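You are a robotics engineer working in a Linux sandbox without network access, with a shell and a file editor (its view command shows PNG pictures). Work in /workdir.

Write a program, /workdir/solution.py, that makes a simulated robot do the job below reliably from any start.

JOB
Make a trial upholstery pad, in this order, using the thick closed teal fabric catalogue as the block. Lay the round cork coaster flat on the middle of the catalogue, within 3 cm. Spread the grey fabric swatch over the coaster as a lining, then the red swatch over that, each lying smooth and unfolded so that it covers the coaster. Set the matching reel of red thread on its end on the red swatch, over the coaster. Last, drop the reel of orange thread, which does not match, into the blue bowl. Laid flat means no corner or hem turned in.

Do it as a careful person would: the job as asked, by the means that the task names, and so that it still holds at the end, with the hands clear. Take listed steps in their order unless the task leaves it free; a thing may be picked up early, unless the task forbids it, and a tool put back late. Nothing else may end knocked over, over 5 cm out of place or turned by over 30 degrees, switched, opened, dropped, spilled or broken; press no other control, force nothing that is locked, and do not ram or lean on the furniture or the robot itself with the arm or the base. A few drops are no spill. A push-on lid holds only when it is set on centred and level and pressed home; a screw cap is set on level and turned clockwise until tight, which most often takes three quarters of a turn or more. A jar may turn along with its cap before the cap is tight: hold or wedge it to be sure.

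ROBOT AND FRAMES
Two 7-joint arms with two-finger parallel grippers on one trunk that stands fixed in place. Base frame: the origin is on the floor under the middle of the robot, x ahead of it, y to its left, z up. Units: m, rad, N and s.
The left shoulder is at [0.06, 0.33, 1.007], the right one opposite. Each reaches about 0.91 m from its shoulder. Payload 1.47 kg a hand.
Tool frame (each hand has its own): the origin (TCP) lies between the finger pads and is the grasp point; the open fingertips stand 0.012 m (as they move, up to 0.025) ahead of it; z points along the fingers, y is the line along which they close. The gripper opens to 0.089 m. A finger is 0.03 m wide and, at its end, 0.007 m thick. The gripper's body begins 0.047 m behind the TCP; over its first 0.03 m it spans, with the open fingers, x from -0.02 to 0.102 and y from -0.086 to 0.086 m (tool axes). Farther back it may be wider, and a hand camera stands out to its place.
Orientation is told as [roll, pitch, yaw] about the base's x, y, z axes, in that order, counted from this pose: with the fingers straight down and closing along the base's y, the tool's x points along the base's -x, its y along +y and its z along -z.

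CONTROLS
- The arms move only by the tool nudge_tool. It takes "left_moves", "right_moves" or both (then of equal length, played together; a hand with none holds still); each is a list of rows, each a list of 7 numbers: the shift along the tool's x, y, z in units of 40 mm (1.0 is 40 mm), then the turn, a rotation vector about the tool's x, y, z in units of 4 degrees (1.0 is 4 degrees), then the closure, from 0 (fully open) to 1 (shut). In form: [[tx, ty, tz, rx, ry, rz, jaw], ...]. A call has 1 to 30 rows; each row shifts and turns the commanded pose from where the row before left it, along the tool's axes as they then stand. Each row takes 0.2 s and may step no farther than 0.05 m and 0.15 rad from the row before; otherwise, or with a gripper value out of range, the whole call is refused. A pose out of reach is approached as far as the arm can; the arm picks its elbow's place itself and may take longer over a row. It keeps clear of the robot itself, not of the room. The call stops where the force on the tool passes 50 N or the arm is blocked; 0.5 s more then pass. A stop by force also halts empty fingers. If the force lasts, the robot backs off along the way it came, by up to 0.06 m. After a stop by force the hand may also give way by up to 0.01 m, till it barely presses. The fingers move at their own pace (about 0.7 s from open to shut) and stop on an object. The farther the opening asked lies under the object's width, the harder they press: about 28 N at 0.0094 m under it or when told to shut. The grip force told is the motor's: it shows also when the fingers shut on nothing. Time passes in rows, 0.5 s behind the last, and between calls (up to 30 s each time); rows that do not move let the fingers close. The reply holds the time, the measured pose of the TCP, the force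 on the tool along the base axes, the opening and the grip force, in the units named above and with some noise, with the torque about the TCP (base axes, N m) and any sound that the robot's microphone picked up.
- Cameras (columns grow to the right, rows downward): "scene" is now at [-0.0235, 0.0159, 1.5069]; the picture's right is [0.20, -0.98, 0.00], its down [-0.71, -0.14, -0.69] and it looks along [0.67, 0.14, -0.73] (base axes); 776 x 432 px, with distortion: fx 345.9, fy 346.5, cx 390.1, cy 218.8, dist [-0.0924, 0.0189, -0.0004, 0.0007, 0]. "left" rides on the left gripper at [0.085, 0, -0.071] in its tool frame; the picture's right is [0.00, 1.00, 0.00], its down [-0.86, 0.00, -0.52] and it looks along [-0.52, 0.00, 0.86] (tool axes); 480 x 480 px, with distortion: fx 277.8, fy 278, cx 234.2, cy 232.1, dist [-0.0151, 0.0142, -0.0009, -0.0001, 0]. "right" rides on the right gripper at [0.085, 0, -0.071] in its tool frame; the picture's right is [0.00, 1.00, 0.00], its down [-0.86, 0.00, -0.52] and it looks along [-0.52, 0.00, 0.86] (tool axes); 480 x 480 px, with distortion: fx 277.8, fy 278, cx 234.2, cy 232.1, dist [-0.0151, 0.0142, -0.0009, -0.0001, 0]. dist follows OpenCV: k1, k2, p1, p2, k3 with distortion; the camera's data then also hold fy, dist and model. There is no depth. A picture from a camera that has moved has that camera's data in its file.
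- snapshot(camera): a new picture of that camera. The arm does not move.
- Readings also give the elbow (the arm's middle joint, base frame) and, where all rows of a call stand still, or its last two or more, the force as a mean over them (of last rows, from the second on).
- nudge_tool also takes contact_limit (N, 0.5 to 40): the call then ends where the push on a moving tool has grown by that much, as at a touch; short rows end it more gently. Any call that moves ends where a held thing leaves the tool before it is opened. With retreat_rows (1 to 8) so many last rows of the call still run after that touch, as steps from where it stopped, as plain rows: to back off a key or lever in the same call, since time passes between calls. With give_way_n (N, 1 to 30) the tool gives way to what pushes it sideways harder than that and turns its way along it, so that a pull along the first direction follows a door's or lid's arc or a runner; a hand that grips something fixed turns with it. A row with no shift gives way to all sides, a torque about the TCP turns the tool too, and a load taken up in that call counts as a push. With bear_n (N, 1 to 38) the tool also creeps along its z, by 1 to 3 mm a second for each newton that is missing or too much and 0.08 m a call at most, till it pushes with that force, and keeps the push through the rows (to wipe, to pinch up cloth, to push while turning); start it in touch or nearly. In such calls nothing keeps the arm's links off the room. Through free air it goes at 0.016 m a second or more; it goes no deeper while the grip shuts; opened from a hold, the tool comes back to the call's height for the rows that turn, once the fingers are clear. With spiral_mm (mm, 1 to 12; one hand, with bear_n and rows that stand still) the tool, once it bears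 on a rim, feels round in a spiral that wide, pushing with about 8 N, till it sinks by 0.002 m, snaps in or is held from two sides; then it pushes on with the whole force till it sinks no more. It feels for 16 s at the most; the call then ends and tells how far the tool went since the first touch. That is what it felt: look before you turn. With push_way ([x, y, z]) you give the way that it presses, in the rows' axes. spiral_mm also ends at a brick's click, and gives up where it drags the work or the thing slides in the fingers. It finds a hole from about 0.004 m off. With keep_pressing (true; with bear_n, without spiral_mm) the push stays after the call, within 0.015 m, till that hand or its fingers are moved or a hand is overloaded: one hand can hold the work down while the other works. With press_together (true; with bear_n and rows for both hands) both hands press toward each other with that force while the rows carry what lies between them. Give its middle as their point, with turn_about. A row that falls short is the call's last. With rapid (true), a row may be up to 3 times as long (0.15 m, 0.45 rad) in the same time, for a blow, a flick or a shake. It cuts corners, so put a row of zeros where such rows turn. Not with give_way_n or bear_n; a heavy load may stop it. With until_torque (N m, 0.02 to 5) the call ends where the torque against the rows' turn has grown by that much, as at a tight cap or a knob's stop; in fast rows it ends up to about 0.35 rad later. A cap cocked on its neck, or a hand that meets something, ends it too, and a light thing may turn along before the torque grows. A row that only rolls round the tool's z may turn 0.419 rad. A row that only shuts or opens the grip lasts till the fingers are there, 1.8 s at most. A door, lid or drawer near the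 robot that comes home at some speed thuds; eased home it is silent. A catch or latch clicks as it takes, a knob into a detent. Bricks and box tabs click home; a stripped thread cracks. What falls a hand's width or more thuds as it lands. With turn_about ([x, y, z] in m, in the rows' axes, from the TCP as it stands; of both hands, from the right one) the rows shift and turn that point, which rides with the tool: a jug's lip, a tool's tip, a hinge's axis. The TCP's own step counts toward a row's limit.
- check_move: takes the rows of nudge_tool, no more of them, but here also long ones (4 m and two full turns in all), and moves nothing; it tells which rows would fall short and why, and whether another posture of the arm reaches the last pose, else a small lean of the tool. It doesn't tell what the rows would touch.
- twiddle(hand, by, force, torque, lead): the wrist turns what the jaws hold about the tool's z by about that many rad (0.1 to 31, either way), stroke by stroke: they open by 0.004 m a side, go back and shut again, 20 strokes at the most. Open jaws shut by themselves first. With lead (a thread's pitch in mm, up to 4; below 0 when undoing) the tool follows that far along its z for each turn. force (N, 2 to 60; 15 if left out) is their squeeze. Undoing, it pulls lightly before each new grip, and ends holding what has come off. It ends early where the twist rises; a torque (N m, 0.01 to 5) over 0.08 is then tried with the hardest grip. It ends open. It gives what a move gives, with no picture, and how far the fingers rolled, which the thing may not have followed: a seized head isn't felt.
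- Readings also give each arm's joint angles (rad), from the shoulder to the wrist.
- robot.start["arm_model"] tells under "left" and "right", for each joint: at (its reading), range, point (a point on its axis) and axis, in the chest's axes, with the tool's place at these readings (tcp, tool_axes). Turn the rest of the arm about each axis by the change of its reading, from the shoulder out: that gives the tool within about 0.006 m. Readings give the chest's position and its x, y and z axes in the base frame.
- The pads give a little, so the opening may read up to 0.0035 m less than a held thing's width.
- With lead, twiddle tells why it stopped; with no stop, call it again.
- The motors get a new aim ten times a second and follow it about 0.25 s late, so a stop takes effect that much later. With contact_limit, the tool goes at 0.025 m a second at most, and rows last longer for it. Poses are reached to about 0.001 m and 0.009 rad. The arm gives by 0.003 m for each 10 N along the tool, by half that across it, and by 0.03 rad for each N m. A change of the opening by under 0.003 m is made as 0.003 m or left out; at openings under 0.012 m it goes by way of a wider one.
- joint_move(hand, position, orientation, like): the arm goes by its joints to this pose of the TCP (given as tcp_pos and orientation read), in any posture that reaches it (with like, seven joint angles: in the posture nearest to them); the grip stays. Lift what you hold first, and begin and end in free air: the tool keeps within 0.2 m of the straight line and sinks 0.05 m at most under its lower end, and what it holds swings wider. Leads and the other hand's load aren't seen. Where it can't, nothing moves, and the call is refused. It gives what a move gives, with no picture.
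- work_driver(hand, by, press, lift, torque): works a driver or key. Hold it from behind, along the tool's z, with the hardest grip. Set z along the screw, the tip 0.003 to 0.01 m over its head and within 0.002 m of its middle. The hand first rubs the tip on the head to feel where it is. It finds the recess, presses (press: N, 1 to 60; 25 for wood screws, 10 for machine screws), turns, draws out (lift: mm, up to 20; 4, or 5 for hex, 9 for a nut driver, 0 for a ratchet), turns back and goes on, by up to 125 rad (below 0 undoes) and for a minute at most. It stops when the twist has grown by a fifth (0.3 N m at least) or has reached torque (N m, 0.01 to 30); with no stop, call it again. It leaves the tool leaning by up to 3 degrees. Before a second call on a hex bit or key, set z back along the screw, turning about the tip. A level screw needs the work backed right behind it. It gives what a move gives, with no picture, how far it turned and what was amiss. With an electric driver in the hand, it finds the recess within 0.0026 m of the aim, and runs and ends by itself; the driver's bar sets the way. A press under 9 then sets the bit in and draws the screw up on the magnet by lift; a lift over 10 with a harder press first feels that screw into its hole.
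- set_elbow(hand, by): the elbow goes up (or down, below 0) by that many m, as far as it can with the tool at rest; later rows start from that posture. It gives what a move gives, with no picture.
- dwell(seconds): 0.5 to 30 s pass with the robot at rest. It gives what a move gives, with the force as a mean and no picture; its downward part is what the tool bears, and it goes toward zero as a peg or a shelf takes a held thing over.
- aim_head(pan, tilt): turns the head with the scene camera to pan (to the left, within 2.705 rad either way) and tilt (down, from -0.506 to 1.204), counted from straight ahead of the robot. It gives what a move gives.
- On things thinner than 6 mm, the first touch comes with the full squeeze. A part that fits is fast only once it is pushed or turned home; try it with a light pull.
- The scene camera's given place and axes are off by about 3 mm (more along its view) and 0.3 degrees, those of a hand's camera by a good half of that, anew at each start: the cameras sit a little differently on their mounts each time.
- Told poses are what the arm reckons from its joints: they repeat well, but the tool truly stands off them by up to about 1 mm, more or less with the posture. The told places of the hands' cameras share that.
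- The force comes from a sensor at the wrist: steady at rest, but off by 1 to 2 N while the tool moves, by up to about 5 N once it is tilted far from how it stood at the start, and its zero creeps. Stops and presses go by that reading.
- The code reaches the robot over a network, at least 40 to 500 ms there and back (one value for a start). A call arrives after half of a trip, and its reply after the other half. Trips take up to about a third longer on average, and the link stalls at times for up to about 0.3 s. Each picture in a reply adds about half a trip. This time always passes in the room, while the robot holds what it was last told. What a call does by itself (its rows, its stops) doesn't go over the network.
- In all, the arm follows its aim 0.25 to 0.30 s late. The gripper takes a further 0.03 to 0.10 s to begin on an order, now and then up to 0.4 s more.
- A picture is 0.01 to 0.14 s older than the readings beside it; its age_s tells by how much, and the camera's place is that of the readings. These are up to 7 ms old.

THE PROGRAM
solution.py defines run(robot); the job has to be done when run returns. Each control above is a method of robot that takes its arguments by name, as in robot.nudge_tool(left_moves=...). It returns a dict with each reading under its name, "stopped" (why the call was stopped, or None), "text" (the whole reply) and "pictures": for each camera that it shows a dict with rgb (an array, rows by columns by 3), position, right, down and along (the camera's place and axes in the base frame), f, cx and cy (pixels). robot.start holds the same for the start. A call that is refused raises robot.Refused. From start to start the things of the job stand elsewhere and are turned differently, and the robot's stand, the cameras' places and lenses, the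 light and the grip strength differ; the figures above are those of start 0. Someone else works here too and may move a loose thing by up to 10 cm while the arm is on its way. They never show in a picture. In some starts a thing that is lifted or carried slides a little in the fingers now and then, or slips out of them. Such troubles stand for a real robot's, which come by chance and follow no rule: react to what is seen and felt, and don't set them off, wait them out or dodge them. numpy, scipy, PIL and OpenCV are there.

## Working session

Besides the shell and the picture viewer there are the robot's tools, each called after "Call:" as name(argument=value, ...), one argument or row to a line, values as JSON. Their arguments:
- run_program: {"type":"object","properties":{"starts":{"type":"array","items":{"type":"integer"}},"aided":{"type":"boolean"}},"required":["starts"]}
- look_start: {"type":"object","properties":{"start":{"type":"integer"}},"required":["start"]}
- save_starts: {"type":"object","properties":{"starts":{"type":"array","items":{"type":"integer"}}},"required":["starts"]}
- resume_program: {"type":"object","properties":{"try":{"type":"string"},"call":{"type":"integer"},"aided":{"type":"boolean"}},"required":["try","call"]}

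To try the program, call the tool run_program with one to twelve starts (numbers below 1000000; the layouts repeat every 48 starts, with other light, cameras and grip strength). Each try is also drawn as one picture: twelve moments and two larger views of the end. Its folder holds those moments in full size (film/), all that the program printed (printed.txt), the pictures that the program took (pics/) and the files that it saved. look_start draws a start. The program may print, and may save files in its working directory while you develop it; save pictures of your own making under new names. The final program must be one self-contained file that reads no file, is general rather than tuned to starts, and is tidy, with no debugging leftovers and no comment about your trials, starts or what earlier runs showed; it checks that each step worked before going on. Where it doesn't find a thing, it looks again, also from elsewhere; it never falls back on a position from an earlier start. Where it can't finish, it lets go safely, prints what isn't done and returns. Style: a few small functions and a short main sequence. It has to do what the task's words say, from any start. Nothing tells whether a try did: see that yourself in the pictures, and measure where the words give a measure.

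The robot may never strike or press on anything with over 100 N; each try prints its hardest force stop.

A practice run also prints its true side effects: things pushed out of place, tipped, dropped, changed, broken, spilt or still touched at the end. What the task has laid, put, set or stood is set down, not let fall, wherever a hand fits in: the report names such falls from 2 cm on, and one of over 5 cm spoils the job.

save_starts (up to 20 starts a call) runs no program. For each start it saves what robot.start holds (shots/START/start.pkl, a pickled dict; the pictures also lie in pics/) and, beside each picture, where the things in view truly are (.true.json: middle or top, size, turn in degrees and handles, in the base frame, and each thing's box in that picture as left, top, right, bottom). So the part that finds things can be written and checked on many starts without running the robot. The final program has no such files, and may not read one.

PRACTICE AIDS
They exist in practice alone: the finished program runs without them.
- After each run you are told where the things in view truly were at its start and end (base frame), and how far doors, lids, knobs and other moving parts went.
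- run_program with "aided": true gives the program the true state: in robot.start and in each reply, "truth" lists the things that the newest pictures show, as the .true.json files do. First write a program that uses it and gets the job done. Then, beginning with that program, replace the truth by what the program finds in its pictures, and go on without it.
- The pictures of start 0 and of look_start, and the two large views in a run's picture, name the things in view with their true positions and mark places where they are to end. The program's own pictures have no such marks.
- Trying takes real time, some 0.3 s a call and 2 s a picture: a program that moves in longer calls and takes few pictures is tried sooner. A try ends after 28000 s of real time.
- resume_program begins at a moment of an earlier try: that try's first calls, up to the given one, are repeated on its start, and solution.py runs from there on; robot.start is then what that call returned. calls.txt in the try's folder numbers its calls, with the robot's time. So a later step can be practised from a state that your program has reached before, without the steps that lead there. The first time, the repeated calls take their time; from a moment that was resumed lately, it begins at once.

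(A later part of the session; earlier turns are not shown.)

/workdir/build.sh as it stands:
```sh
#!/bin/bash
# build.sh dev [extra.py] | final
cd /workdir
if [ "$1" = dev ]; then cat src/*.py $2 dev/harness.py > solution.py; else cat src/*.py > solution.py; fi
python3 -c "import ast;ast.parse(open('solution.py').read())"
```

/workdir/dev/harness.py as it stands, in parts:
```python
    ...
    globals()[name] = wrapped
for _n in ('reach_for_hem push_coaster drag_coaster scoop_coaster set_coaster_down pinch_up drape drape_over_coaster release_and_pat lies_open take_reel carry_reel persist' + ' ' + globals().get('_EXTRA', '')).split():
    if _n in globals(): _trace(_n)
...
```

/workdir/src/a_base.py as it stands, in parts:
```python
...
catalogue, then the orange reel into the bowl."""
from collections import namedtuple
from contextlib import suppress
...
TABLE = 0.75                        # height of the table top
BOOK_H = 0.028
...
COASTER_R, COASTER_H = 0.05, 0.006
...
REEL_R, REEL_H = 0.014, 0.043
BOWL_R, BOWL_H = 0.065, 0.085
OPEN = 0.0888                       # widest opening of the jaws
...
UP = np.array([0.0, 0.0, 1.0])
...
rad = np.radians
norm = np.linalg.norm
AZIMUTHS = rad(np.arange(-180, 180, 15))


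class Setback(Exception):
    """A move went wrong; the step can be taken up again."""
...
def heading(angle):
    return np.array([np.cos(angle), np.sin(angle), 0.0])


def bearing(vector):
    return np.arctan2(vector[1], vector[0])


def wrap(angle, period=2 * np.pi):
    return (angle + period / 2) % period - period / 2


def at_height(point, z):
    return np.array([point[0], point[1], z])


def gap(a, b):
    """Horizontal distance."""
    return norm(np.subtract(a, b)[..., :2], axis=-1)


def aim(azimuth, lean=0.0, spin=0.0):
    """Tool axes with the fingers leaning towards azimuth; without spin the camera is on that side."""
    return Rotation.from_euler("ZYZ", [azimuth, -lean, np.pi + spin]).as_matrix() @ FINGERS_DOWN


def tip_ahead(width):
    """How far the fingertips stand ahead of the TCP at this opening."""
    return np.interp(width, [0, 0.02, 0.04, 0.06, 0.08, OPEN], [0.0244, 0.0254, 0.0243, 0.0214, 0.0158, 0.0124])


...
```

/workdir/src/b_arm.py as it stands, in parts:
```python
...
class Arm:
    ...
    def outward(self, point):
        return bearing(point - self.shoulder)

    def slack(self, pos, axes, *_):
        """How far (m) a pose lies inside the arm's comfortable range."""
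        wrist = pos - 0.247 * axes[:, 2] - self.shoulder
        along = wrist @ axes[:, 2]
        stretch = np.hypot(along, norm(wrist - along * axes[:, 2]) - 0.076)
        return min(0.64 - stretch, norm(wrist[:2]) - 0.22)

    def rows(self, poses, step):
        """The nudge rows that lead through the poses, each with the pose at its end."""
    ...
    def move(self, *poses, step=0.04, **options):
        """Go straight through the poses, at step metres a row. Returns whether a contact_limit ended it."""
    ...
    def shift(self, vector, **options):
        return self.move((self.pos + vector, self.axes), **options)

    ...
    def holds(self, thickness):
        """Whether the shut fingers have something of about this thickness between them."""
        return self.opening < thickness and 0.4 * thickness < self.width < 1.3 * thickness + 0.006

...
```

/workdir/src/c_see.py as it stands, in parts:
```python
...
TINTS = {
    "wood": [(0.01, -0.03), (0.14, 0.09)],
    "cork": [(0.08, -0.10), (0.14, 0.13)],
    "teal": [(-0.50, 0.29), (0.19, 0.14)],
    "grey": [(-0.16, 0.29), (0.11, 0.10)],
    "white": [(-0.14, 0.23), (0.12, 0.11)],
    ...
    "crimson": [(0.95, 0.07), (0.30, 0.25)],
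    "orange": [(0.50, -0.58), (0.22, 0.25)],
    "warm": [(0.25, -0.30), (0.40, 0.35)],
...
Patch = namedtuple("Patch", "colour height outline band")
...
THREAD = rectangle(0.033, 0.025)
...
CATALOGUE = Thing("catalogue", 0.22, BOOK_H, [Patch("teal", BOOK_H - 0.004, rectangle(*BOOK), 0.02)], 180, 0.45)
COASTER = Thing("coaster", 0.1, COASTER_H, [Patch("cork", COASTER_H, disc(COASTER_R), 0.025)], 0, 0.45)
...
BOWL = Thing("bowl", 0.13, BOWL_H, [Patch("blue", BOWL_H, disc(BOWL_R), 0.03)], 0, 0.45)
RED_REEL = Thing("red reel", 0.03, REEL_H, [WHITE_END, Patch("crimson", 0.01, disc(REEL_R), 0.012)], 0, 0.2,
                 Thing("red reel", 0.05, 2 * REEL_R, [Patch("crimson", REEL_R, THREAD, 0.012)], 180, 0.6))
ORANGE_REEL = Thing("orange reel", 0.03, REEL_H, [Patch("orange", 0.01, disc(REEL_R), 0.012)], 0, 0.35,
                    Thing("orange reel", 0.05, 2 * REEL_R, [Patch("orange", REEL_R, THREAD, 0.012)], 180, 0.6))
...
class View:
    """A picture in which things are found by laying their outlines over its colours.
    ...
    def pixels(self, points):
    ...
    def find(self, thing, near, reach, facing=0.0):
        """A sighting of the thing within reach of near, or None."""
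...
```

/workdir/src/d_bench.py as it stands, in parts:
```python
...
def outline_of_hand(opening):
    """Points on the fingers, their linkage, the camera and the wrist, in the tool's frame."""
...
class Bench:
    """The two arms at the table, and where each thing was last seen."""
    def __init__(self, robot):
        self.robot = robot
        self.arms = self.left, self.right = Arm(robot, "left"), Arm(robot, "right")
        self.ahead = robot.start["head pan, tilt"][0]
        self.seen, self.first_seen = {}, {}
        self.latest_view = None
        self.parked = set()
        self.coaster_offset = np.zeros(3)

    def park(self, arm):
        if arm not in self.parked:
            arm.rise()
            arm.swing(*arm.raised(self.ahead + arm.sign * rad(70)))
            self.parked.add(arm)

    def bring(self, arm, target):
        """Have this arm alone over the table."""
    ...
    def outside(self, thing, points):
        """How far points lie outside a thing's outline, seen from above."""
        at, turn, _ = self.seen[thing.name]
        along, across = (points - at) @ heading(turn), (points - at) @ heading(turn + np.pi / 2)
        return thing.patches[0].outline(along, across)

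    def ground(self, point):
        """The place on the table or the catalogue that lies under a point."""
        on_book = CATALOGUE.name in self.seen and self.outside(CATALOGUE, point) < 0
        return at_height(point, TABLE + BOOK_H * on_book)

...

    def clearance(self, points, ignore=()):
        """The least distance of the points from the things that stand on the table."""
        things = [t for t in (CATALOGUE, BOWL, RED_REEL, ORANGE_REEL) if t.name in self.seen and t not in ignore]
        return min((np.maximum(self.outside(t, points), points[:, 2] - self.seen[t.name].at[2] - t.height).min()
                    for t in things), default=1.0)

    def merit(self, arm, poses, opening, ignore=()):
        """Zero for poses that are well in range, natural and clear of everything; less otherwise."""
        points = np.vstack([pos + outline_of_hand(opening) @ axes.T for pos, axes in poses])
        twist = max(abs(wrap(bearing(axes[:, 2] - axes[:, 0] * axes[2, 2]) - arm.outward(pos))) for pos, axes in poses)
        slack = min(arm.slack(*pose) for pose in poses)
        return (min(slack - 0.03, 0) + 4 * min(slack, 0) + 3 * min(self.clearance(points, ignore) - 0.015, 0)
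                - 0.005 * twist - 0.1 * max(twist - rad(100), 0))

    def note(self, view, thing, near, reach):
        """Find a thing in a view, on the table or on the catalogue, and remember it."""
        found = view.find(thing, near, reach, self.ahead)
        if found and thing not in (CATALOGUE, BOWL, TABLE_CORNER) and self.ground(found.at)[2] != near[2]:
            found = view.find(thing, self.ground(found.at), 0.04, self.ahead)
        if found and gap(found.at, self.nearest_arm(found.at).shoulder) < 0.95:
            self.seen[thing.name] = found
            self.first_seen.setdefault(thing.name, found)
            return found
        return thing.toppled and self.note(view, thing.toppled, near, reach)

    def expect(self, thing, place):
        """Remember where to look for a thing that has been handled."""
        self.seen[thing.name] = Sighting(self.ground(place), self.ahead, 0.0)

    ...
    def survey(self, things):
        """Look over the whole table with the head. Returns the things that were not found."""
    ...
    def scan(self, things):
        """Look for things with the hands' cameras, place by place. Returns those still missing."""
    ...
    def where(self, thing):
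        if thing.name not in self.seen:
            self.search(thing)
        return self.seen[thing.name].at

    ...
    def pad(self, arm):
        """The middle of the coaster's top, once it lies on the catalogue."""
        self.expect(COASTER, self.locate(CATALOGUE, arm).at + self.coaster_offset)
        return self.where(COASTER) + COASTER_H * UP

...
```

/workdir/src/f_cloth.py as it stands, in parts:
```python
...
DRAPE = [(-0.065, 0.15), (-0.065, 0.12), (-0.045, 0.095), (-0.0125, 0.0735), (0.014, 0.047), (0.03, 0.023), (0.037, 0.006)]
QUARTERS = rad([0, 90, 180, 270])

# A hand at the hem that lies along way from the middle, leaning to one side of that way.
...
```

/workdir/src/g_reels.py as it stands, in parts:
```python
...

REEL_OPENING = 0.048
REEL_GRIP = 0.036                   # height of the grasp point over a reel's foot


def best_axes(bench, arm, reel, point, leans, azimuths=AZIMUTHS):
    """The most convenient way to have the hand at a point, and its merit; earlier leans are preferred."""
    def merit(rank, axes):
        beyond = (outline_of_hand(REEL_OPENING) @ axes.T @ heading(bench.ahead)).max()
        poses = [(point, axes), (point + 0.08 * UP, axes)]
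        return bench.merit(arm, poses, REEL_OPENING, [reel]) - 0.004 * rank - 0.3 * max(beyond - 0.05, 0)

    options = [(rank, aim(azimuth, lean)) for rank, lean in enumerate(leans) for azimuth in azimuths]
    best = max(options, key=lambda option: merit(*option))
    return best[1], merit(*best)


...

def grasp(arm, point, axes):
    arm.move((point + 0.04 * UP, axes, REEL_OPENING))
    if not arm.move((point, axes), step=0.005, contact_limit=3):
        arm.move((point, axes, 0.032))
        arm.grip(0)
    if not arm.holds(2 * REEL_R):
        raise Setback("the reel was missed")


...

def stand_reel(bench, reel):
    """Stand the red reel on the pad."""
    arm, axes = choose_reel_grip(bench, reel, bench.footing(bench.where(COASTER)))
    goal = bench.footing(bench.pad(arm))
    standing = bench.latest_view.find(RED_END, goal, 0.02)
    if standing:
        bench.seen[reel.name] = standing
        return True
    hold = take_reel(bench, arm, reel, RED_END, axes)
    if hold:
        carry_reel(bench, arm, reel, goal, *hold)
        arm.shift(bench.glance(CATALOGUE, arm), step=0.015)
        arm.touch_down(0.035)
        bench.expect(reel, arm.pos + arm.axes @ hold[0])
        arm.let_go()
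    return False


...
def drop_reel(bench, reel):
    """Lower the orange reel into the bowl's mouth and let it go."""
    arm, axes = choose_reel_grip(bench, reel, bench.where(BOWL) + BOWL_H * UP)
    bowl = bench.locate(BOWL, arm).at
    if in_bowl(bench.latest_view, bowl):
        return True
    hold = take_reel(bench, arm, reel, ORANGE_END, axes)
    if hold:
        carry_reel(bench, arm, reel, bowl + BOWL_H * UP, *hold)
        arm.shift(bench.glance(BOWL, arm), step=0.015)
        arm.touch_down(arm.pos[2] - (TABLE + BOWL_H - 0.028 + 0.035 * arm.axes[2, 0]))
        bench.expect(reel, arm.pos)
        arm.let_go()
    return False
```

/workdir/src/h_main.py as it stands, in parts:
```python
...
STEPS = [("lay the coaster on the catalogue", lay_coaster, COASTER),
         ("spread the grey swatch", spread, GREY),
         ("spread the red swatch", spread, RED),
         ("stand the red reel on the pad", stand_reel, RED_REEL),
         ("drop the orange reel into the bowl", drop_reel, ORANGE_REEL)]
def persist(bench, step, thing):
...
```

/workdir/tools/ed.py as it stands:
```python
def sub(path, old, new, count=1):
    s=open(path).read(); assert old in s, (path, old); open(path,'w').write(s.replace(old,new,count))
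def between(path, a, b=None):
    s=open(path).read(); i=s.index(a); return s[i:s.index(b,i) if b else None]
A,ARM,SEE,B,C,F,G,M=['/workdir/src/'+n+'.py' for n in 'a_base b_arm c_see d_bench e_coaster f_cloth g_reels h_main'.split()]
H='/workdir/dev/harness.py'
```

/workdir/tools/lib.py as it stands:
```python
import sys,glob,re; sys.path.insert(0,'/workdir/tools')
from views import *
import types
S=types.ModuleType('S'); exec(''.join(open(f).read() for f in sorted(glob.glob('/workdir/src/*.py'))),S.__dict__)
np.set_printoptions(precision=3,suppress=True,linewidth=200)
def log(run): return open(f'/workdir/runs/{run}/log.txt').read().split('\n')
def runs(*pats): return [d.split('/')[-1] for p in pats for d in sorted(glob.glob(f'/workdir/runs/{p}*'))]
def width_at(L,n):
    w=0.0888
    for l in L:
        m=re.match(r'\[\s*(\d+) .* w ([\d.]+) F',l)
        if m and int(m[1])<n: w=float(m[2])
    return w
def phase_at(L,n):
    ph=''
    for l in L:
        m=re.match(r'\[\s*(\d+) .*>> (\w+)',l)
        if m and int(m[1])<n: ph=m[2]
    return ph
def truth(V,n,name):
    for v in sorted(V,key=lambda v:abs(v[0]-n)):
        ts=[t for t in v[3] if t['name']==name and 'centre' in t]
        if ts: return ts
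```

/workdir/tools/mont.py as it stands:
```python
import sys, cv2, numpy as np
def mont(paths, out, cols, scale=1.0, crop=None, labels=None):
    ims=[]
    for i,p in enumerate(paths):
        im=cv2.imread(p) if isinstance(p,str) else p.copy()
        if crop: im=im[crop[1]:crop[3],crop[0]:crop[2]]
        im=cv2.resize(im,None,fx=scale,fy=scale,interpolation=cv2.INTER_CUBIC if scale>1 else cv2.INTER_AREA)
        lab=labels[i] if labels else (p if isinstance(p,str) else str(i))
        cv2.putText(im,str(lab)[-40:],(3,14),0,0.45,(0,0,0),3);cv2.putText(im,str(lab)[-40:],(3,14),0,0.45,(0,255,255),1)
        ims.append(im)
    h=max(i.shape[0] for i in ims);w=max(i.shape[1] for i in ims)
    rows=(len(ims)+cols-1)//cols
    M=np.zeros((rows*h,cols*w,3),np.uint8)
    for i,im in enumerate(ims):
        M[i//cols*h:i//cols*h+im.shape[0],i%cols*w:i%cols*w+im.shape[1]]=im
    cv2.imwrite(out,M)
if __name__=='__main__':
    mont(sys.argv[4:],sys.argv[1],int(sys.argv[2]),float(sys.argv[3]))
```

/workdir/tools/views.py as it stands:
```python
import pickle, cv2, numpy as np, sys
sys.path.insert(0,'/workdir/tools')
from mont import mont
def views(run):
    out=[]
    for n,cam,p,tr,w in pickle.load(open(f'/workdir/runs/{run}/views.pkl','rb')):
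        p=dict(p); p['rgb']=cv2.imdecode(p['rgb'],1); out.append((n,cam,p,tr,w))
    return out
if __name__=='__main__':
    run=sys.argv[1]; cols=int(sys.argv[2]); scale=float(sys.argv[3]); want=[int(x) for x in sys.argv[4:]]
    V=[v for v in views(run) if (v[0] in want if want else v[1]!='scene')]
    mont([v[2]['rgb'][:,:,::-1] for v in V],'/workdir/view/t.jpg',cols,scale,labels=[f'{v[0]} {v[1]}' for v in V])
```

View /workdir/view/t.jpg

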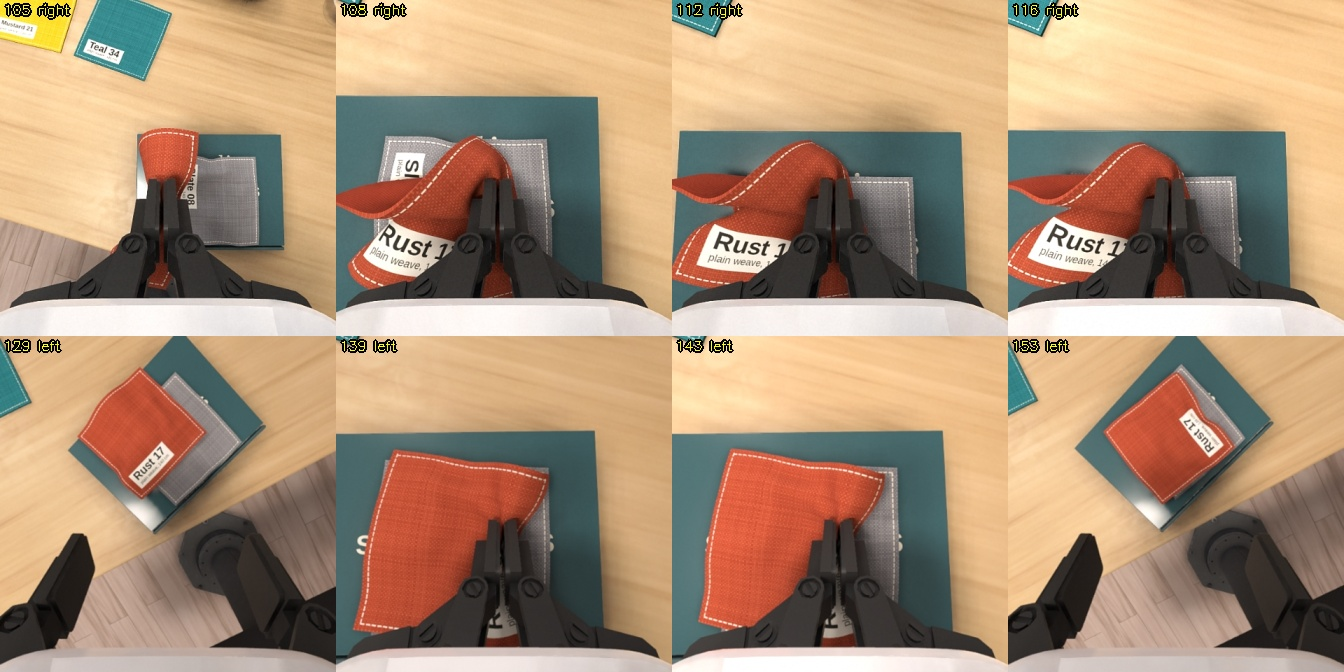

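```bash
cd /workdir && ls runs/023_start31 runs/020_start20; for f in runs/023_start31/*.txt; do echo == $f; tail -n 5 $f | cut -c1-400; done; sed -n 209,245p runs/023_start31/log.txt | cut -c1-230; python3 tools/views.py 023_start31 3 0.8 168 170 179
```

```text
runs/020_start20:
calls.txt
film
film.png
log.txt
pics
printed.txt
solution.py
views.pkl

runs/023_start31:
calls.txt
film
film.png
log.txt
pics
printed.txt
solution.py
views.pkl
== runs/023_start31/calls.txt
283 641.6 s nudge_tool
284 644.0 s nudge_tool
285 650.1 s joint_move
286 651.5 s aim_head
287 651.9 s snapshot
== runs/023_start31/log.txt
[283  641.6]   nudge l [ 0.504 -0.09   0.924] w 0.0884 F [-0.3 -0.6 -0.5] q [ 1.4  0.4 -0.6  1.9  2.5 -0.1 -2.2] el 1.26  
[283  641.6] << RAISED persist Trouble('the red reel does not come to its place')
[284  644.0]   nudge l [0.337 0.068 1.079] w 0.0884 F [ 0.2 -0.3  0. ] q [-0.3  0.1  1.1  1.7  3.1 -1.3 -3.1] el 1.3  
[285  650.1]   joint l [0.264 0.65  1.08 ] w 0.0884 F [ 0.3 -0.5  0. ] q [-1.  -0.5 -0.   2.2 -0.   1.2  0. ] el 1.29  
[287  651.5] VERDICT BAD coaster 2 | margin 6 open 1.0 top 0.788 | margin 5 open 0.98 top 0.796 | reel 154 tilt 90 | bowl 192 | setbacks 13 slips 2 drapes 7 pinches 4
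== runs/023_start31/printed.txt
Stopped: the red reel does not come to its place. Not done: stand the red reel on the pad; drop the orange reel into the bowl.
[156  356.4]   nudge l [ 0.471 -0.25   0.876] w 0.0475 F [-0.6 -0.1 -0.2] q [ 0.9  0.6  0.1  1.8  0.2  0.  -0.3] el 1.22  
[157  356.4] SEE red reel 0.75 ok [ 0.481 -0.275  0.75 ] 0 err [-2.  0.] centre=[0.483, -0.275, 0.771] tilt=0
[158  358.5]   nudge l [ 0.48  -0.274  0.826] w 0.0475 F [-0.7 -0.4 -0.1] q [ 0.9  0.8  0.1  1.7  0.2  0.  -0.3] el 1.18  
[159  361.3]   nudge l [ 0.48  -0.274  0.786] w 0.0475 F [-0.5 -0.4  0.1] q [ 0.9  0.9  0.1  1.7  0.2 -0.1 -0.3] el 1.16 {'contact_limit': 3} 
[160  362.6]   nudge l [ 0.48  -0.274  0.786] w 0.0317 F [-0.6 -0.3  0.1] q [ 0.9  0.9  0.1  1.7  0.2 -0.1 -0.3] el 1.16  
[161  364.8]   nudge l [ 0.479 -0.274  0.786] w 0.0271 F [ 0.  -0.5  1.7] q [ 0.9  0.9  0.1  1.7  0.2 -0.1 -0.3] el 1.16  
[161  364.8] >> carry_reel 
[162  369.3]   nudge l [ 0.537 -0.079  0.839] w 0.0 F [-0.4 -0.6 -0.1] q [ 1.   0.5 -0.2  2.1  0.4 -0.2 -0.1] el 1.24  !! stopped in row 18 (left hand): the held thing left the tool; the commanded pose is now the measured one
[162  369.3] << RAISED carry_reel Setback('stopped in row 18 (left hand): the held thing left the tool; the commanded pose is now the measured one')
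[163  371.0]   nudge l [ 0.537 -0.08   0.839] w 0.0228 F [-0.5 -0.4  0. ] q [ 1.   0.5 -0.2  2.1  0.4 -0.2 -0.1] el 1.24  
[164  373.4]   nudge l [ 0.537 -0.079  0.959] w 0.0888 F [-0.5 -0.8 -0.2] q [ 1.4  0.3 -0.7  2.1  0.3  0.1 -0. ] el 1.28  
[165  375.9]   nudge l [0.348 0.083 1.08 ] w 0.0888 F [-0.3 -0.1 -0.4] q [ 1.6 -0.6 -0.6  2.2 -0.4  1.3  0.4] el 1.27  
[166  378.2]   joint l [0.392 0.145 1.08 ] w 0.0888 F [-0.6 -0.2  0.1] q [ 0.5 -0.5  0.   2.2  0.   1.2 -0. ] el 1.29  
[167  379.9]   nudge l [0.481 0.094 0.998] w 0.0888 F [-0.8 -0.6 -0.1] q [ 0.5 -0.2  0.   2.4  0.   0.6 -0. ] el 1.3  
[168  379.9] SEE catalogue 0.77 ok [0.578 0.04  0.75 ] -75 err [-2. -1.] centre=[0.58, 0.041, 0.764] tilt=0
[168  379.9] SEE red reel 0.23 NO [0.569 0.021 0.786] 0 err [ 55. 119.] centre=[0.514, -0.098, 0.764] tilt=90
[168  379.9] >> take_reel 
[169  383.1]   nudge l [ 0.513 -0.073  0.905] w 0.0475 F [-0.3 -1.2  0.5] q [ 0.5  0.3  0.3  2.1 -1.2  0.4  1.5] el 1.27  
[170  383.1] SEE red reel 0.03 NO [ 0.529 -0.091  0.778] 0 err [15.  7.] centre=[0.514, -0.098, 0.764] tilt=90
[170  383.1] SEE red reel 0.53 NO [ 0.514 -0.093  0.778] -34 err [0. 5.] centre=[0.514, -0.098, 0.764] tilt=90
[171  386.3]   nudge l [0.344 0.077 1.08 ] w 0.0475 F [-0.2 -0.4  0. ] q [ 0.5 -0.5  0.2  2.2  0.1  1.2 -0.1] el 1.29  
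[172  389.3]   joint l [0.265 0.65  1.08 ] w 0.0475 F [ 0.  -0.6  0.3] q [-1.  -0.5 -0.   2.2 -0.   1.2  0. ] el 1.29  
[174  390.7] SEE red reel 0.09 NO [ 0.526 -0.103  0.75 ] -13 err [12. -5.] centre=[0.514, -0.098, 0.764] tilt=90
[174  390.7] SEE red reel 0.71 ok [ 0.52  -0.099  0.75 ] -33 err [ 6. -1.] centre=[0.514, -0.098, 0.764] tilt=90
[175  395.9]   joint l [0.392 0.144 1.08 ] w 0.0475 F [-0.4 -0.3  0.1] q [ 0.5 -0.5  0.   2.2  0.   1.2 -0. ] el 1.29  
[176  397.6]   nudge l [0.481 0.094 0.998] w 0.0475 F [ 0.  -0.6  0. ] q [ 0.5 -0.2  0.   2.4  0.   0.6  0. ] el 1.3  
[177  397.6] SEE catalogue 0.76 ok [0.578 0.04  0.75 ] -75 err [-2. -1.] centre=[0.58, 0.041, 0.764] tilt=0
[177  397.6] SEE red reel 0.22 NO [0.568 0.021 0.786] 0 err [ 54. 119.] centre=[0.514, -0.098, 0.764] tilt=90
[177  397.6] >> take_reel 
[178  401.4]   nudge l [ 0.513 -0.074  0.877] w 0.0475 F [-0.5  0.   0. ] q [ 0.7  0.3  0.   2.   1.2  0.4 -1.7] el 1.27  
[179  401.4] SEE red reel 0.05 NO [ 0.519 -0.108  0.75 ] 0 err [  5. -10.] centre=[0.514, -0.098, 0.764] tilt=90
[179  401.4] SEE red reel 0.83 ok [ 0.514 -0.097  0.75 ] -37 err [-0.  1.] centre=[0.514, -0.098, 0.764] tilt=90
[180  405.3]   nudge l [ 0.514 -0.097  0.885] w 0.0475 F [-0.6 -0.9 -0.1] q [ 1.3  0.5 -0.5  1.8  2.7 -0.  -2.3] el 1.24  
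[181  407.4]   nudge l [ 0.504 -0.09   0.821] w 0.0475 F [-0.5 -0.6 -0.1] q [ 1.5  0.6 -0.7  1.9  2.8  0.2 -2.3] el 1.22  
[182  409.4]   nudge l [ 0.504 -0.09   0.804] w 0.0475 F [-1.2 -0.8  0.7] q [ 1.5  0.7 -0.7  1.9  2.8  0.2 -2.3] el 1.21 {'contact_limit': 3} 
[182  409.4] << RAISED take_reel Setback('the reel was missed')
[183  411.1]   nudge l [ 0.504 -0.09   0.804] w 0.0709 F [-0.8 -0.4  0.1] q [ 1.5  0.7 -0.7  1.9  2.8  0.2 -2.3] el 1.21  
```

View /workdir/view/t.jpg

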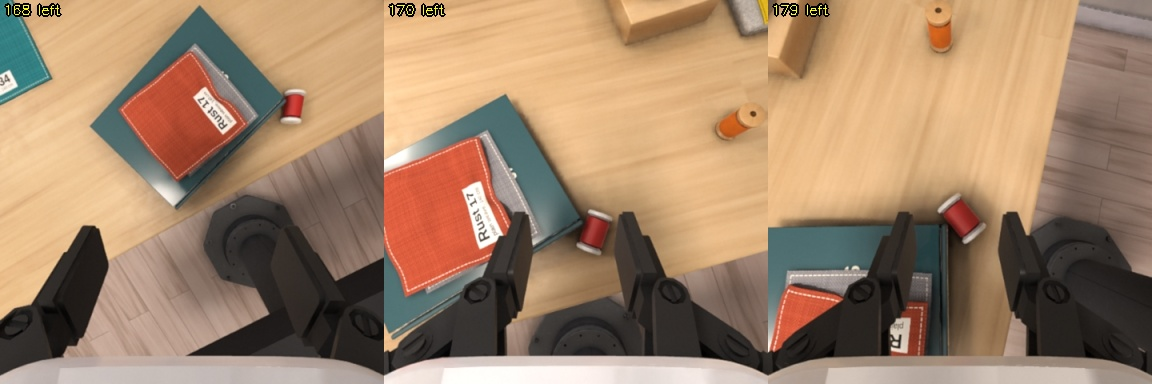

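```bash
cd /workdir && cat > /tmp/tint.py <<'E'
from lib import *
for run in runs('014','017','020','023'):
    try: V=views(run)
    except Exception: continue
    L=log(run)
    out={}
    for n,cam,p,tr,w in V:
        v=None
        for t in tr:
            if t['name']=='thread spool' and 'centre' in t:
                c=np.array(t['centre']); 
                v=v or S.View(p,w if cam!='scene' else None)
                d=p['position']-c; 
                if t['tilt']<10: d[2]=0
                q=c+0.0125*d/np.linalg.norm(d)
                if t['tilt']<10 and np.hypot(*(p['position']-c)[:2])<0.25*(p['position']-c)[2]: continue
                u=v.pixels(q[None,None])[0,0].round().astype(int)
                if not(3<u[0]<p['rgb'].shape[1]-3 and 3<u[1]<p['rgb'].shape[0]-3) or v.clear[u[1],u[0]]<1: continue
                ti=np.median(v.tint[u[1]-1:u[1]+2,u[0]-1:u[0]+2].reshape(-1,2),0)
                if ti[0]>0.45 and ti[1]>-0.25: out.setdefault('thread_'+cam[0],[]).append(ti)
            if t['name']=='fabric swatch' and 'centre' in t and t.get('lies_open',0)>0.97:
                c=np.array(t['centre']); v=v or S.View(p,w if cam!='scene' else None)
                u=v.pixels((c+[0.025,0.0,0])[None,None])[0,0].round().astype(int)
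                if not(5<u[0]<p['rgb'].shape[1]-5 and 5<u[1]<p['rgb'].shape[0]-5) or v.clear[u[1],u[0]]<1: continue
                ti=np.median(v.tint[u[1]-3:u[1]+4,u[0]-3:u[0]+4].reshape(-1,2),0)
                if ti[0]>0.35 and ti[1]>-0.3: out.setdefault('sw_'+cam[0],[]).append(ti)
    print(run,' '.join(f'{k}:{np.round(np.median(x,0),2)}' for k,x in sorted(out.items())))
E
cd tools && PYTHONPATH=. python3 /tmp/tint.py
```

```text
Traceback (most recent call last):
  File "/tmp/tint.py", line 1, in <module>
    from lib import *
  File "/workdir/tools/lib.py", line 2, in <module>
    from views import *
  File "/workdir/tools/views.py", line 1, in <module>
    import pickle, cv2, numpy as np, sys
ModuleNotFoundError: No module named 'cv2'
```

```bash
cd /workdir && echo "PP=$PYTHONPATH"; cp /tmp/tint.py tools/tint.py; python3 tools/tint.py
```

```text
017_start14 sw_l:[ 0.65 -0.06] sw_r:[ 0.63 -0.03] sw_s:[ 0.62 -0.04] thread_l:[1.04 0.04] thread_r:[0.99 0.05] thread_s:[0.81 0.11]
017_start15 sw_l:[ 0.63 -0.06] sw_s:[ 0.62 -0.02] thread_l:[0.73 0.03]
017_start18 sw_l:[ 0.6  -0.05] sw_r:[ 0.61 -0.05] sw_s:[ 0.62 -0.04] thread_l:[1.03 0.08] thread_r:[1.04 0.05]
017_start2 sw_l:[ 0.61 -0.06] sw_r:[ 0.61 -0.04] sw_s:[ 0.61 -0.04] thread_l:[1.05 0.04] thread_r:[0.73 0.12] thread_s:[0.96 0.09]
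017_start31 sw_l:[ 0.62 -0.06] sw_r:[ 0.61 -0.06] sw_s:[ 0.62 -0.05] thread_l:[0.88 0.1 ] thread_s:[0.92 0.09]
017_start39 sw_l:[ 0.61 -0.06] sw_r:[ 0.62 -0.06] sw_s:[ 0.62 -0.04] thread_l:[1.02 0.02] thread_r:[1.08 0.05] thread_s:[0.91 0.06]
017_start44 sw_l:[ 0.63 -0.06] sw_r:[ 0.61 -0.04] sw_s:[ 0.61 -0.04] thread_l:[1.06 0.03] thread_r:[0.94 0.04] thread_s:[0.84 0.13]
017_start47 sw_l:[ 0.61 -0.05] sw_r:[ 0.63 -0.05] sw_s:[ 0.62 -0.05] thread_l:[1.12 0.02] thread_r:[1.15 0.05] thread_s:[0.67 0.12]
020_start14 sw_l:[ 0.65 -0.04] sw_r:[ 0.63 -0.03] sw_s:[ 0.63 -0.05] thread_l:[1.03 0.03] thread_r:[0.96 0.06] thread_s:[0.85 0.12]
020_start20 sw_l:[ 0.61 -0.06] sw_r:[ 0.62 -0.05] sw_s:[ 0.61 -0.04] thread_l:[1.03 0.04] thread_r:[0.85 0.21] thread_s:[0.74 0.11]
020_start3 sw_l:[ 0.63 -0.07] sw_r:[ 0.6  -0.03] sw_s:[ 0.6  -0.03] thread_l:[1.07 0.08] thread_s:[1.02 0.16]
020_start7 sw_l:[ 0.6  -0.05] sw_r:[ 0.6  -0.05] sw_s:[0.62 0.02] thread_l:[1.08 0.1 ] thread_r:[1.03 0.04] thread_s:[1.01 0.13]
023_start1 sw_l:[ 0.61 -0.06] sw_r:[ 0.6  -0.05] sw_s:[ 0.61 -0.02] thread_l:[0.99 0.05] thread_r:[1.01 0.03] thread_s:[0.68 0.07]
023_start31 sw_l:[ 0.63 -0.07] sw_r:[ 0.6  -0.04] sw_s:[ 0.63 -0.05] thread_l:[0.82 0.2 ] thread_s:[1.   0.16]
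023_start4 sw_l:[ 0.64 -0.08] sw_r:[ 0.62 -0.06] sw_s:[0.6  0.05] thread_l:[0.97 0.11] thread_r:[1.05 0.07] thread_s:[0.71 0.13]
023_start6 sw_l:[ 0.63 -0.07] sw_r:[ 0.61 -0.06] sw_s:[ 0.62 -0.03] thread_l:[1.02 0.09] thread_r:[0.65 0.12] thread_s:[0.95 0.03]
023_start8 sw_l:[ 0.61 -0.06] sw_r:[ 0.59 -0.04] sw_s:[0.62 0.09] thread_l:[0.96 0.12] thread_s:[0.83 0.14]
023_start9 sw_l:[ 0.62 -0.07] sw_r:[ 0.62 -0.05] sw_s:[0.58 0.02] thread_l:[1.02 0.06] thread_s:[0.83 0.09]
```

```bash
cd /workdir && cat > tools/top.py <<'E'
from lib import *
for tint in [[(0.95, 0.07), (0.30, 0.25)], [(1.1,0.1),(0.22,0.25)], [(1.1,0.1),(0.26,0.25)]]:
    S.TINTS['x']=tint
    th=S.RED_REEL.toppled._replace(patches=[S.Patch('x',S.REEL_R,S.THREAD,0.012)],least_score=0)
    pos=[];neg=[]
    for run in ('023_start31','020_start20','023_start1','023_start4'):
        V=views(run)
        for n,cam,p,tr,w in V[:45]:
            ts=[t for t in tr if t['name']=='thread spool' and 'centre' in t and t['tilt']>80]
            v=S.View(p,w if cam!='scene' else None)
            if ts and len(pos)<40:
                c=np.array(ts[0]['centre']); f=v.find(th,S.at_height(c,0.75),0.05)
                pos.append(f'{n}{cam[0]}:{f.score:.2f}/{S.gap(f.at,c)*1000:.0f}')
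            elif not ts:
                sw=[t for t in tr if t['name']=='fabric swatch' and 'centre' in t and t['centre'][2]>0.77]
                if sw: neg.append(round(float(v.find(th,S.at_height(sw[0]['centre'],0.786),0.1).score),2))
    print(tint,' '.join(pos)); print('  neg',sorted(neg)[-12:])
E
python3 tools/top.py
```

```text
[(0.95, 0.07), (0.3, 0.25)] 168l:0.85/1 170l:0.80/1 174s:0.71/6 177l:0.86/2 179l:0.84/2 140r:0.83/2 142r:0.90/2 146s:0.69/16 149r:0.85/2 151r:0.88/0 157r:0.85/2 161r:0.88/0 169r:0.84/2 171r:0.89/0 177r:0.84/2 181r:0.88/0 189r:0.84/2 191r:0.89/1 197r:0.83/2 201r:0.88/1 209r:0.84/2
  neg [0.52, 0.52, 0.52, 0.52, 0.53, 0.53, 0.53, 0.54, 0.55, 0.58, 0.62, 0.66]
[(1.1, 0.1), (0.22, 0.25)] 168l:0.69/1 170l:0.43/0 174s:0.48/6 177l:0.70/2 179l:0.47/1 140r:0.66/2 142r:0.64/2 146s:0.41/15 149r:0.67/2 151r:0.65/1 157r:0.67/3 161r:0.66/1 169r:0.67/2 171r:0.65/1 177r:0.66/3 181r:0.64/1 189r:0.68/2 191r:0.65/2 197r:0.66/2 201r:0.63/1 209r:0.65/2
  neg [0.0, 0.0, 0.0, 0.0, 0.0, 0.0, 0.0, 0.0, 0.0, 0.18, 0.23, 0.34]
[(1.1, 0.1), (0.26, 0.25)] 168l:0.77/1 170l:0.51/0 174s:0.53/6 177l:0.78/2 179l:0.56/1 140r:0.74/2 142r:0.72/2 146s:0.49/16 149r:0.74/2 151r:0.73/1 157r:0.75/3 161r:0.73/1 169r:0.74/2 171r:0.72/1 177r:0.74/3 181r:0.72/1 189r:0.75/2 191r:0.73/1 197r:0.73/2 201r:0.71/1 209r:0.73/2
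  neg [0.0, 0.0, 0.0, 0.0, 0.01, 0.01, 0.07, 0.07, 0.08, 0.22, 0.27, 0.36]
```

```bash
cd /workdir && cp -r src /tmp/src_v2 && cat > /tmp/e.py <<'E'
import sys; sys.path.insert(0,'/workdir/tools')
from ed import *
sub(A,'''def tip_ahead(width):''','''def attitude(axes):
    """The azimuth and the lean of tool axes without spin."""
    return bearing(axes[:, 1]) + np.pi / 2, np.arctan2(axes[2, 0], -axes[2, 2])


def tip_ahead(width):''')
sub(ARM,'''    def slack(self''','''    def twist(self, pos, axes):
        """How far the hand is turned away from pointing outward."""
        return wrap(attitude(axes)[0] - self.outward(pos))

    def sweep(self, start, end):
        """Poses from start to end that keep the jaws level and never turn the hand towards the shoulder."""
        first, last = [[*pos, self.twist(pos, axes), attitude(axes)[1]] for pos, axes in (start, end)]
        return [(row[:3], aim(self.outward(row[:3]) + row[3], row[4])) for row in np.linspace(first, last, 5)]

    def slack(self''')
sub(SEE,'''    "orange": [''','''    "thread": [(1.10, 0.10), (0.26, 0.25)],
    "orange": [''')
sub(SEE,'''[Patch("crimson", REEL_R, THREAD, 0.012)], 180, 0.6))''','''[Patch("thread", REEL_R, THREAD, 0.012)], 180, 0.42))''')
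sub(B,between(B,'    def ground(self, point):','    def clearance'),'''    def over(self, thing, point, margin=0.0):
        return thing.name in self.seen and self.outside(thing, point) < margin

    def ground(self, point):
        """The place on the table or the catalogue that lies under a point."""
        return at_height(point, TABLE + BOOK_H * self.over(CATALOGUE, point))

    def footing(self, point):
        """The same, but on top of the finished pad where that is in the way."""
        return self.ground(point) + (COASTER_H + 0.002) * UP * self.over(COASTER, point, 0.012)

''')
sub(B,'''        twist = max(abs(wrap(bearing(axes[:, 2] - axes[:, 0] * axes[2, 2]) - arm.outward(pos))) for pos, axes in poses)
''','''        twist = max(abs(arm.twist(*pose)) for pose in poses)
''')
sub(B,between(B,'''        """Find a thing in a view, on the table''','        if found and gap(found.at, self.nearest'),'''        """Find a thing in a view, on whatever it rests, and remember it."""
        found = view.find(thing._replace(least_score=thing.least_score / 2), near, reach, self.ahead)
        if found:
            rest = self.footing(found.at) if thing.name.endswith("reel") else self.ground(found.at)
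            found = view.find(thing, found.at if thing in (CATALOGUE, BOWL) else rest, 0.04, self.ahead)
''')
sub(B,'''        self.parked = set()
''','''        self.parked = set()
        self.grips_tried = Counter()
''')
sub(A,'from collections import namedtuple','from collections import Counter, namedtuple')
sub(G,between(G,'REEL_OPENING = ','def best_axes'),'''REEL_OPENING = 0.048
REEL_GRIP = 0.036                   # height of the grasp point over a reel's foot

# A way to take a reel: span lies between the jaws, and it is to be set down on foot with top pointing up.
Grip = namedtuple("Grip", "point axes span opening foot top")


''')
sub(G,between(G,'def grasp(','def stand_reel'),'''def grasp(arm, grip):
    """Come down over a reel and shut on it. Returns its foot and its upward direction in the tool's frame."""
    arm.move((grip.point + 0.04 * UP, grip.axes, grip.opening))
    if arm.move((grip.point, grip.axes), step=0.005, contact_limit=3):
        arm.shift(0.003 * UP)
    if arm.pos[2] < grip.point[2] + 0.01:
        arm.grip(grip.span + 0.004)
        arm.grip(0)
    if not arm.holds(grip.span):
        raise Setback("the reel was missed")
    return grip.axes.T @ (grip.foot - arm.pos), grip.axes.T @ grip.top


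def lying_grips(reel, lying):
    """Ways to take a toppled reel, each with how welcome it is.

    From far aslant, a quarter turn of the hand stands it up. From above, by its sides or its ends,
    the hand needs less room, but the reel stays lying and has to be stood up from the pad."""
    centre = lying.at + REEL_R * UP
    for (quarter, turn), lean, aside in product(enumerate(QUARTERS), rad([0, 25]), (0.0, -0.008, 0.008)):
        way, span = lying.turn + turn, REEL_H if quarter % 2 else 2 * REEL_R
        point = centre + 0.017 * UP + (aside - 0.017 * np.tan(lean)) * heading(way)
        yield Grip(point, aim(way, lean), span, span + 0.014, lying.at, UP), -0.3 * abs(aside)
    if reel is RED_REEL:
        for way, lean in product(lying.turn + QUARTERS[::2], rad([55, -30])):
            top = -np.sign(lean) * heading(way)
            point = centre + 0.018 * UP + 0.012 * top
            yield Grip(point, aim(way, lean), 2 * REEL_R, 0.042, centre - REEL_H / 2 * top, top), 0.03


def take_toppled_reel(bench, arm, reel, lying):
    """Use the grip that has the most room, but vary it when the reel has to be taken again from the same place."""
    def kind(grip):
        return reel.name, lying.at[2], grip.span, grip.top[2], *np.sign(grip.axes[:, 2].round(1))

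    def merit(grip, welcome):
        poses = [(grip.point, grip.axes), (grip.point + 0.08 * UP, grip.axes)]
        return bench.merit(arm, poses, grip.opening, [reel]) + welcome - 0.02 * bench.grips_tried[kind(grip)]

    grip, _ = max(lying_grips(reel, lying), key=lambda option: merit(*option))
    bench.grips_tried[kind(grip)] += 1
    arm.move(*arm.sweep((arm.pos + 0.03 * UP, arm.axes), (grip.point + 0.11 * UP, grip.axes)))
    return grasp(arm, grip)


def take_reel(bench, arm, reel, end, axes):
    """Grip a reel, aiming by its upper end. Returns how it is held, or None if it is not where it was."""
    foot = bench.footing(bench.where(reel))
    bench.bring(arm, foot)
    hover = foot + (REEL_GRIP + 0.06) * UP - 0.04 * axes[:, 2]
    arm.move((at_height(hover, 0.95) - 0.03 * axes[:, 2], axes, REEL_OPENING), (hover, axes))
    view = arm.view()
    standing = view.find(end, foot, 0.035)
    if standing:
        bench.seen[reel.name] = standing
        return grasp(arm, Grip(standing.at + REEL_GRIP * UP, axes, 2 * REEL_R, REEL_OPENING, standing.at, UP))
    del bench.seen[reel.name]
    lying = bench.note(view, reel.toppled, foot, 0.1)
    if lying and not view.find(end, lying.at, 0.02):
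        return take_toppled_reel(bench, arm, reel, lying)
    return None


def carry_reel(bench, arm, reel, goal, foot, top):
    """Bring the reel's foot to just above the goal, no higher than the things on the way demand."""
    axes, _ = best_axes(bench, arm, reel, goal + REEL_GRIP * UP, [np.arctan2(top[0], -top[2])])
    end = goal - axes @ foot
    outline = np.vstack([outline_of_hand(arm.width), foot])
    for height in max(end[2], arm.pos[2]) + np.arange(0.018, 0.15, 0.02):
        way = arm.sweep((at_height(arm.pos, height), arm.axes), (at_height(end, height), axes))
        points = [pos + outline @ turned.T for _, (pos, turned, _) in arm.rows(way, 0.04) if pos[2] > height - 1e-6]
        if bench.clearance(np.vstack(points), [reel]) > 0.015:
            break
    arm.move(*way, (end + 0.018 * UP, axes), step=0.015)


''')
sub(G,'''(TABLE + BOWL_H - 0.028 + 0.035 * arm.axes[2, 0]))''','''(TABLE + BOWL_H - 0.055 + arm.width + 0.035 * arm.axes[2, 0]))''')
sub(F,'QUARTERS = rad([0, 90, 180, 270])\n','')
sub(A,'AZIMUTHS = rad(np.arange(-180, 180, 15))\n','AZIMUTHS = rad(np.arange(-180, 180, 15))\nQUARTERS = rad([0, 90, 180, 270])\n')
sub(H,"take_reel carry_reel persist","take_reel take_toppled_reel grasp carry_reel persist")
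E
python3 /tmp/e.py && cat > dev/x5.py <<'E'

def _experiment(robot):
    """go on with the reels from a moment at which the pad is made"""
    bench = Bench(robot)
    for arm in bench.arms: arm.grip(OPEN)
    bench.scan(bench.survey([CATALOGUE, RED_REEL, ORANGE_REEL, BOWL]))
    bench.expect(COASTER, bench.where(CATALOGUE))
    for _, step, thing in STEPS[3:]: persist(bench, step, thing)
    for arm in bench.arms: bench.park(arm)
E
./build.sh dev dev/x5.py; python3 tools/plancheck.py | tail -8
```

```text
40 push |l+1 0.02 0.17 |r-1 -0.02 0.14 |r (0, 40)45 -0.00 -0.00 |r (15, 40)-15 -0.00 -0.02 0.5
41 push |r-1 0.04 0.22 |r-1 0.11 0.22 |r (-45, 40)30 -0.00 -0.00 |r (0, 40)-15 -0.00 -0.02 0.5
42 push |l+1 0.01 0.10 |r-1 0.00 0.16 |r (15, 40)15 -0.00 -0.00 |r (0, 40)-15 -0.00 -0.02 0.5
43 push |l+1 0.10 0.22 |r-1 0.09 0.20 |l (-45, 40)-45 -0.00 -0.00 |r (-30, 40)-15 -0.00 -0.02 0.5
44 push |l+1 0.02 0.23 |r-1 -0.02 0.16 |r (15, 40)45 -0.00 -0.00 |r (0, 40)-15 -0.00 -0.02 0.6
45 push |l+1 0.08 0.21 |r-1 0.11 0.16 |r (0, 40)30 -0.00 -0.00 |r (45, 40)-45 -0.00 -0.02 0.6
46 push |l+1 0.03 0.21 |r-1 0.07 0.23 |r (0, 40)30 -0.00 -0.00 |r (-15, 40)-15 -0.00 -0.02 0.6
47 push |l+1 0.10 0.22 |r-1 0.09 0.12 |r (15, 40)45 -0.00 -0.00 |r (-90, 40)0 -0.01 -0.02 0.5
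```

Call:
resume_program(
  try="023_start31",
  call=165,
  aided=true,
)

```text
start 31: the program ran to its end; ended at 514 s after 65 calls; force stops 0; side effects: none; picture: runs/024_start31/film.png
truly, at the start (base frame, m): coaster middle [0.611, 0.249, 0.753], turned -14.0 degrees; fabric catalogue middle [0.58, 0.041, 0.764], turned -74.0 degrees; fabric swatch middle [0.796, 0.089, 0.751], its own corners [[0.729, 0.153, 0.751], [0.733, 0.024, 0.751], [0.862, 0.026, 0.751], [0.858, 0.155, 0.751]], 100% lying open; coaster top [0.611, 0.249, 0.756], turned -14.0 degrees; fabric swatch middle [0.796, -0.071, 0.751], its own corners [[0.734, -0.003, 0.752], [0.728, -0.132, 0.751], [0.857, -0.139, 0.751], [0.863, -0.01, 0.751]], 100% lying open; thread spool middle [0.483, -0.275, 0.771], turned -178.0 degrees; thread spool middle [0.591, -0.292, 0.771], turned -53.0 degrees; slop bowl middle [0.527, -0.473, 0.793], turned 140.0 degrees; fabric catalogue cover middle [0.583, 0.042, 0.776], turned to -0.0 degrees (shut 0.0, open 178.0)
truly, at the end (base frame, m): fabric catalogue middle [0.58, 0.041, 0.764], turned -74.0 degrees; fabric swatch middle [0.577, 0.034, 0.783], its own corners [[0.626, 0.111, 0.779], [0.5, 0.082, 0.779], [0.528, -0.043, 0.779], [0.654, -0.011, 0.779]], 100% lying open; coaster top [0.578, 0.042, 0.784], turned 21.0 degrees; fabric swatch middle [0.576, 0.051, 0.787], its own corners [[0.525, -0.022, 0.785], [0.646, -0.001, 0.781], [0.63, 0.123, 0.779], [0.503, 0.102, 0.78]], 99% lying open; thread spool middle [0.582, 0.04, 0.808], turned 136.0 degrees; thread spool middle [0.525, -0.47, 0.777], turned -66.0 degrees; slop bowl middle [0.527, -0.473, 0.793], turned 140.0 degrees
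truly, parts that move: fabric catalogue cover turns from 0 (shut) to 178 (open) degrees: -0 at the start, -0 to -0 on the way, -0 at the end; sewing drawer slides from 0 (shut) to 320 (open) mm: 0 at the start, 0 to 0 on the way, 0 at the end; sticky lint roll turns from 0 (shut) to 360 (open) degrees: -0 at the start, -0 to -0 on the way, -0 at the end; dial turns from 0 (shut) to 355 (open) degrees: 0 at the start, 0 to 0 on the way, 0 at the end; linen drawer slides from 0 (shut) to 320 (open) mm: 0 at the start, 0 to 0 on the way, 0 at the end
```

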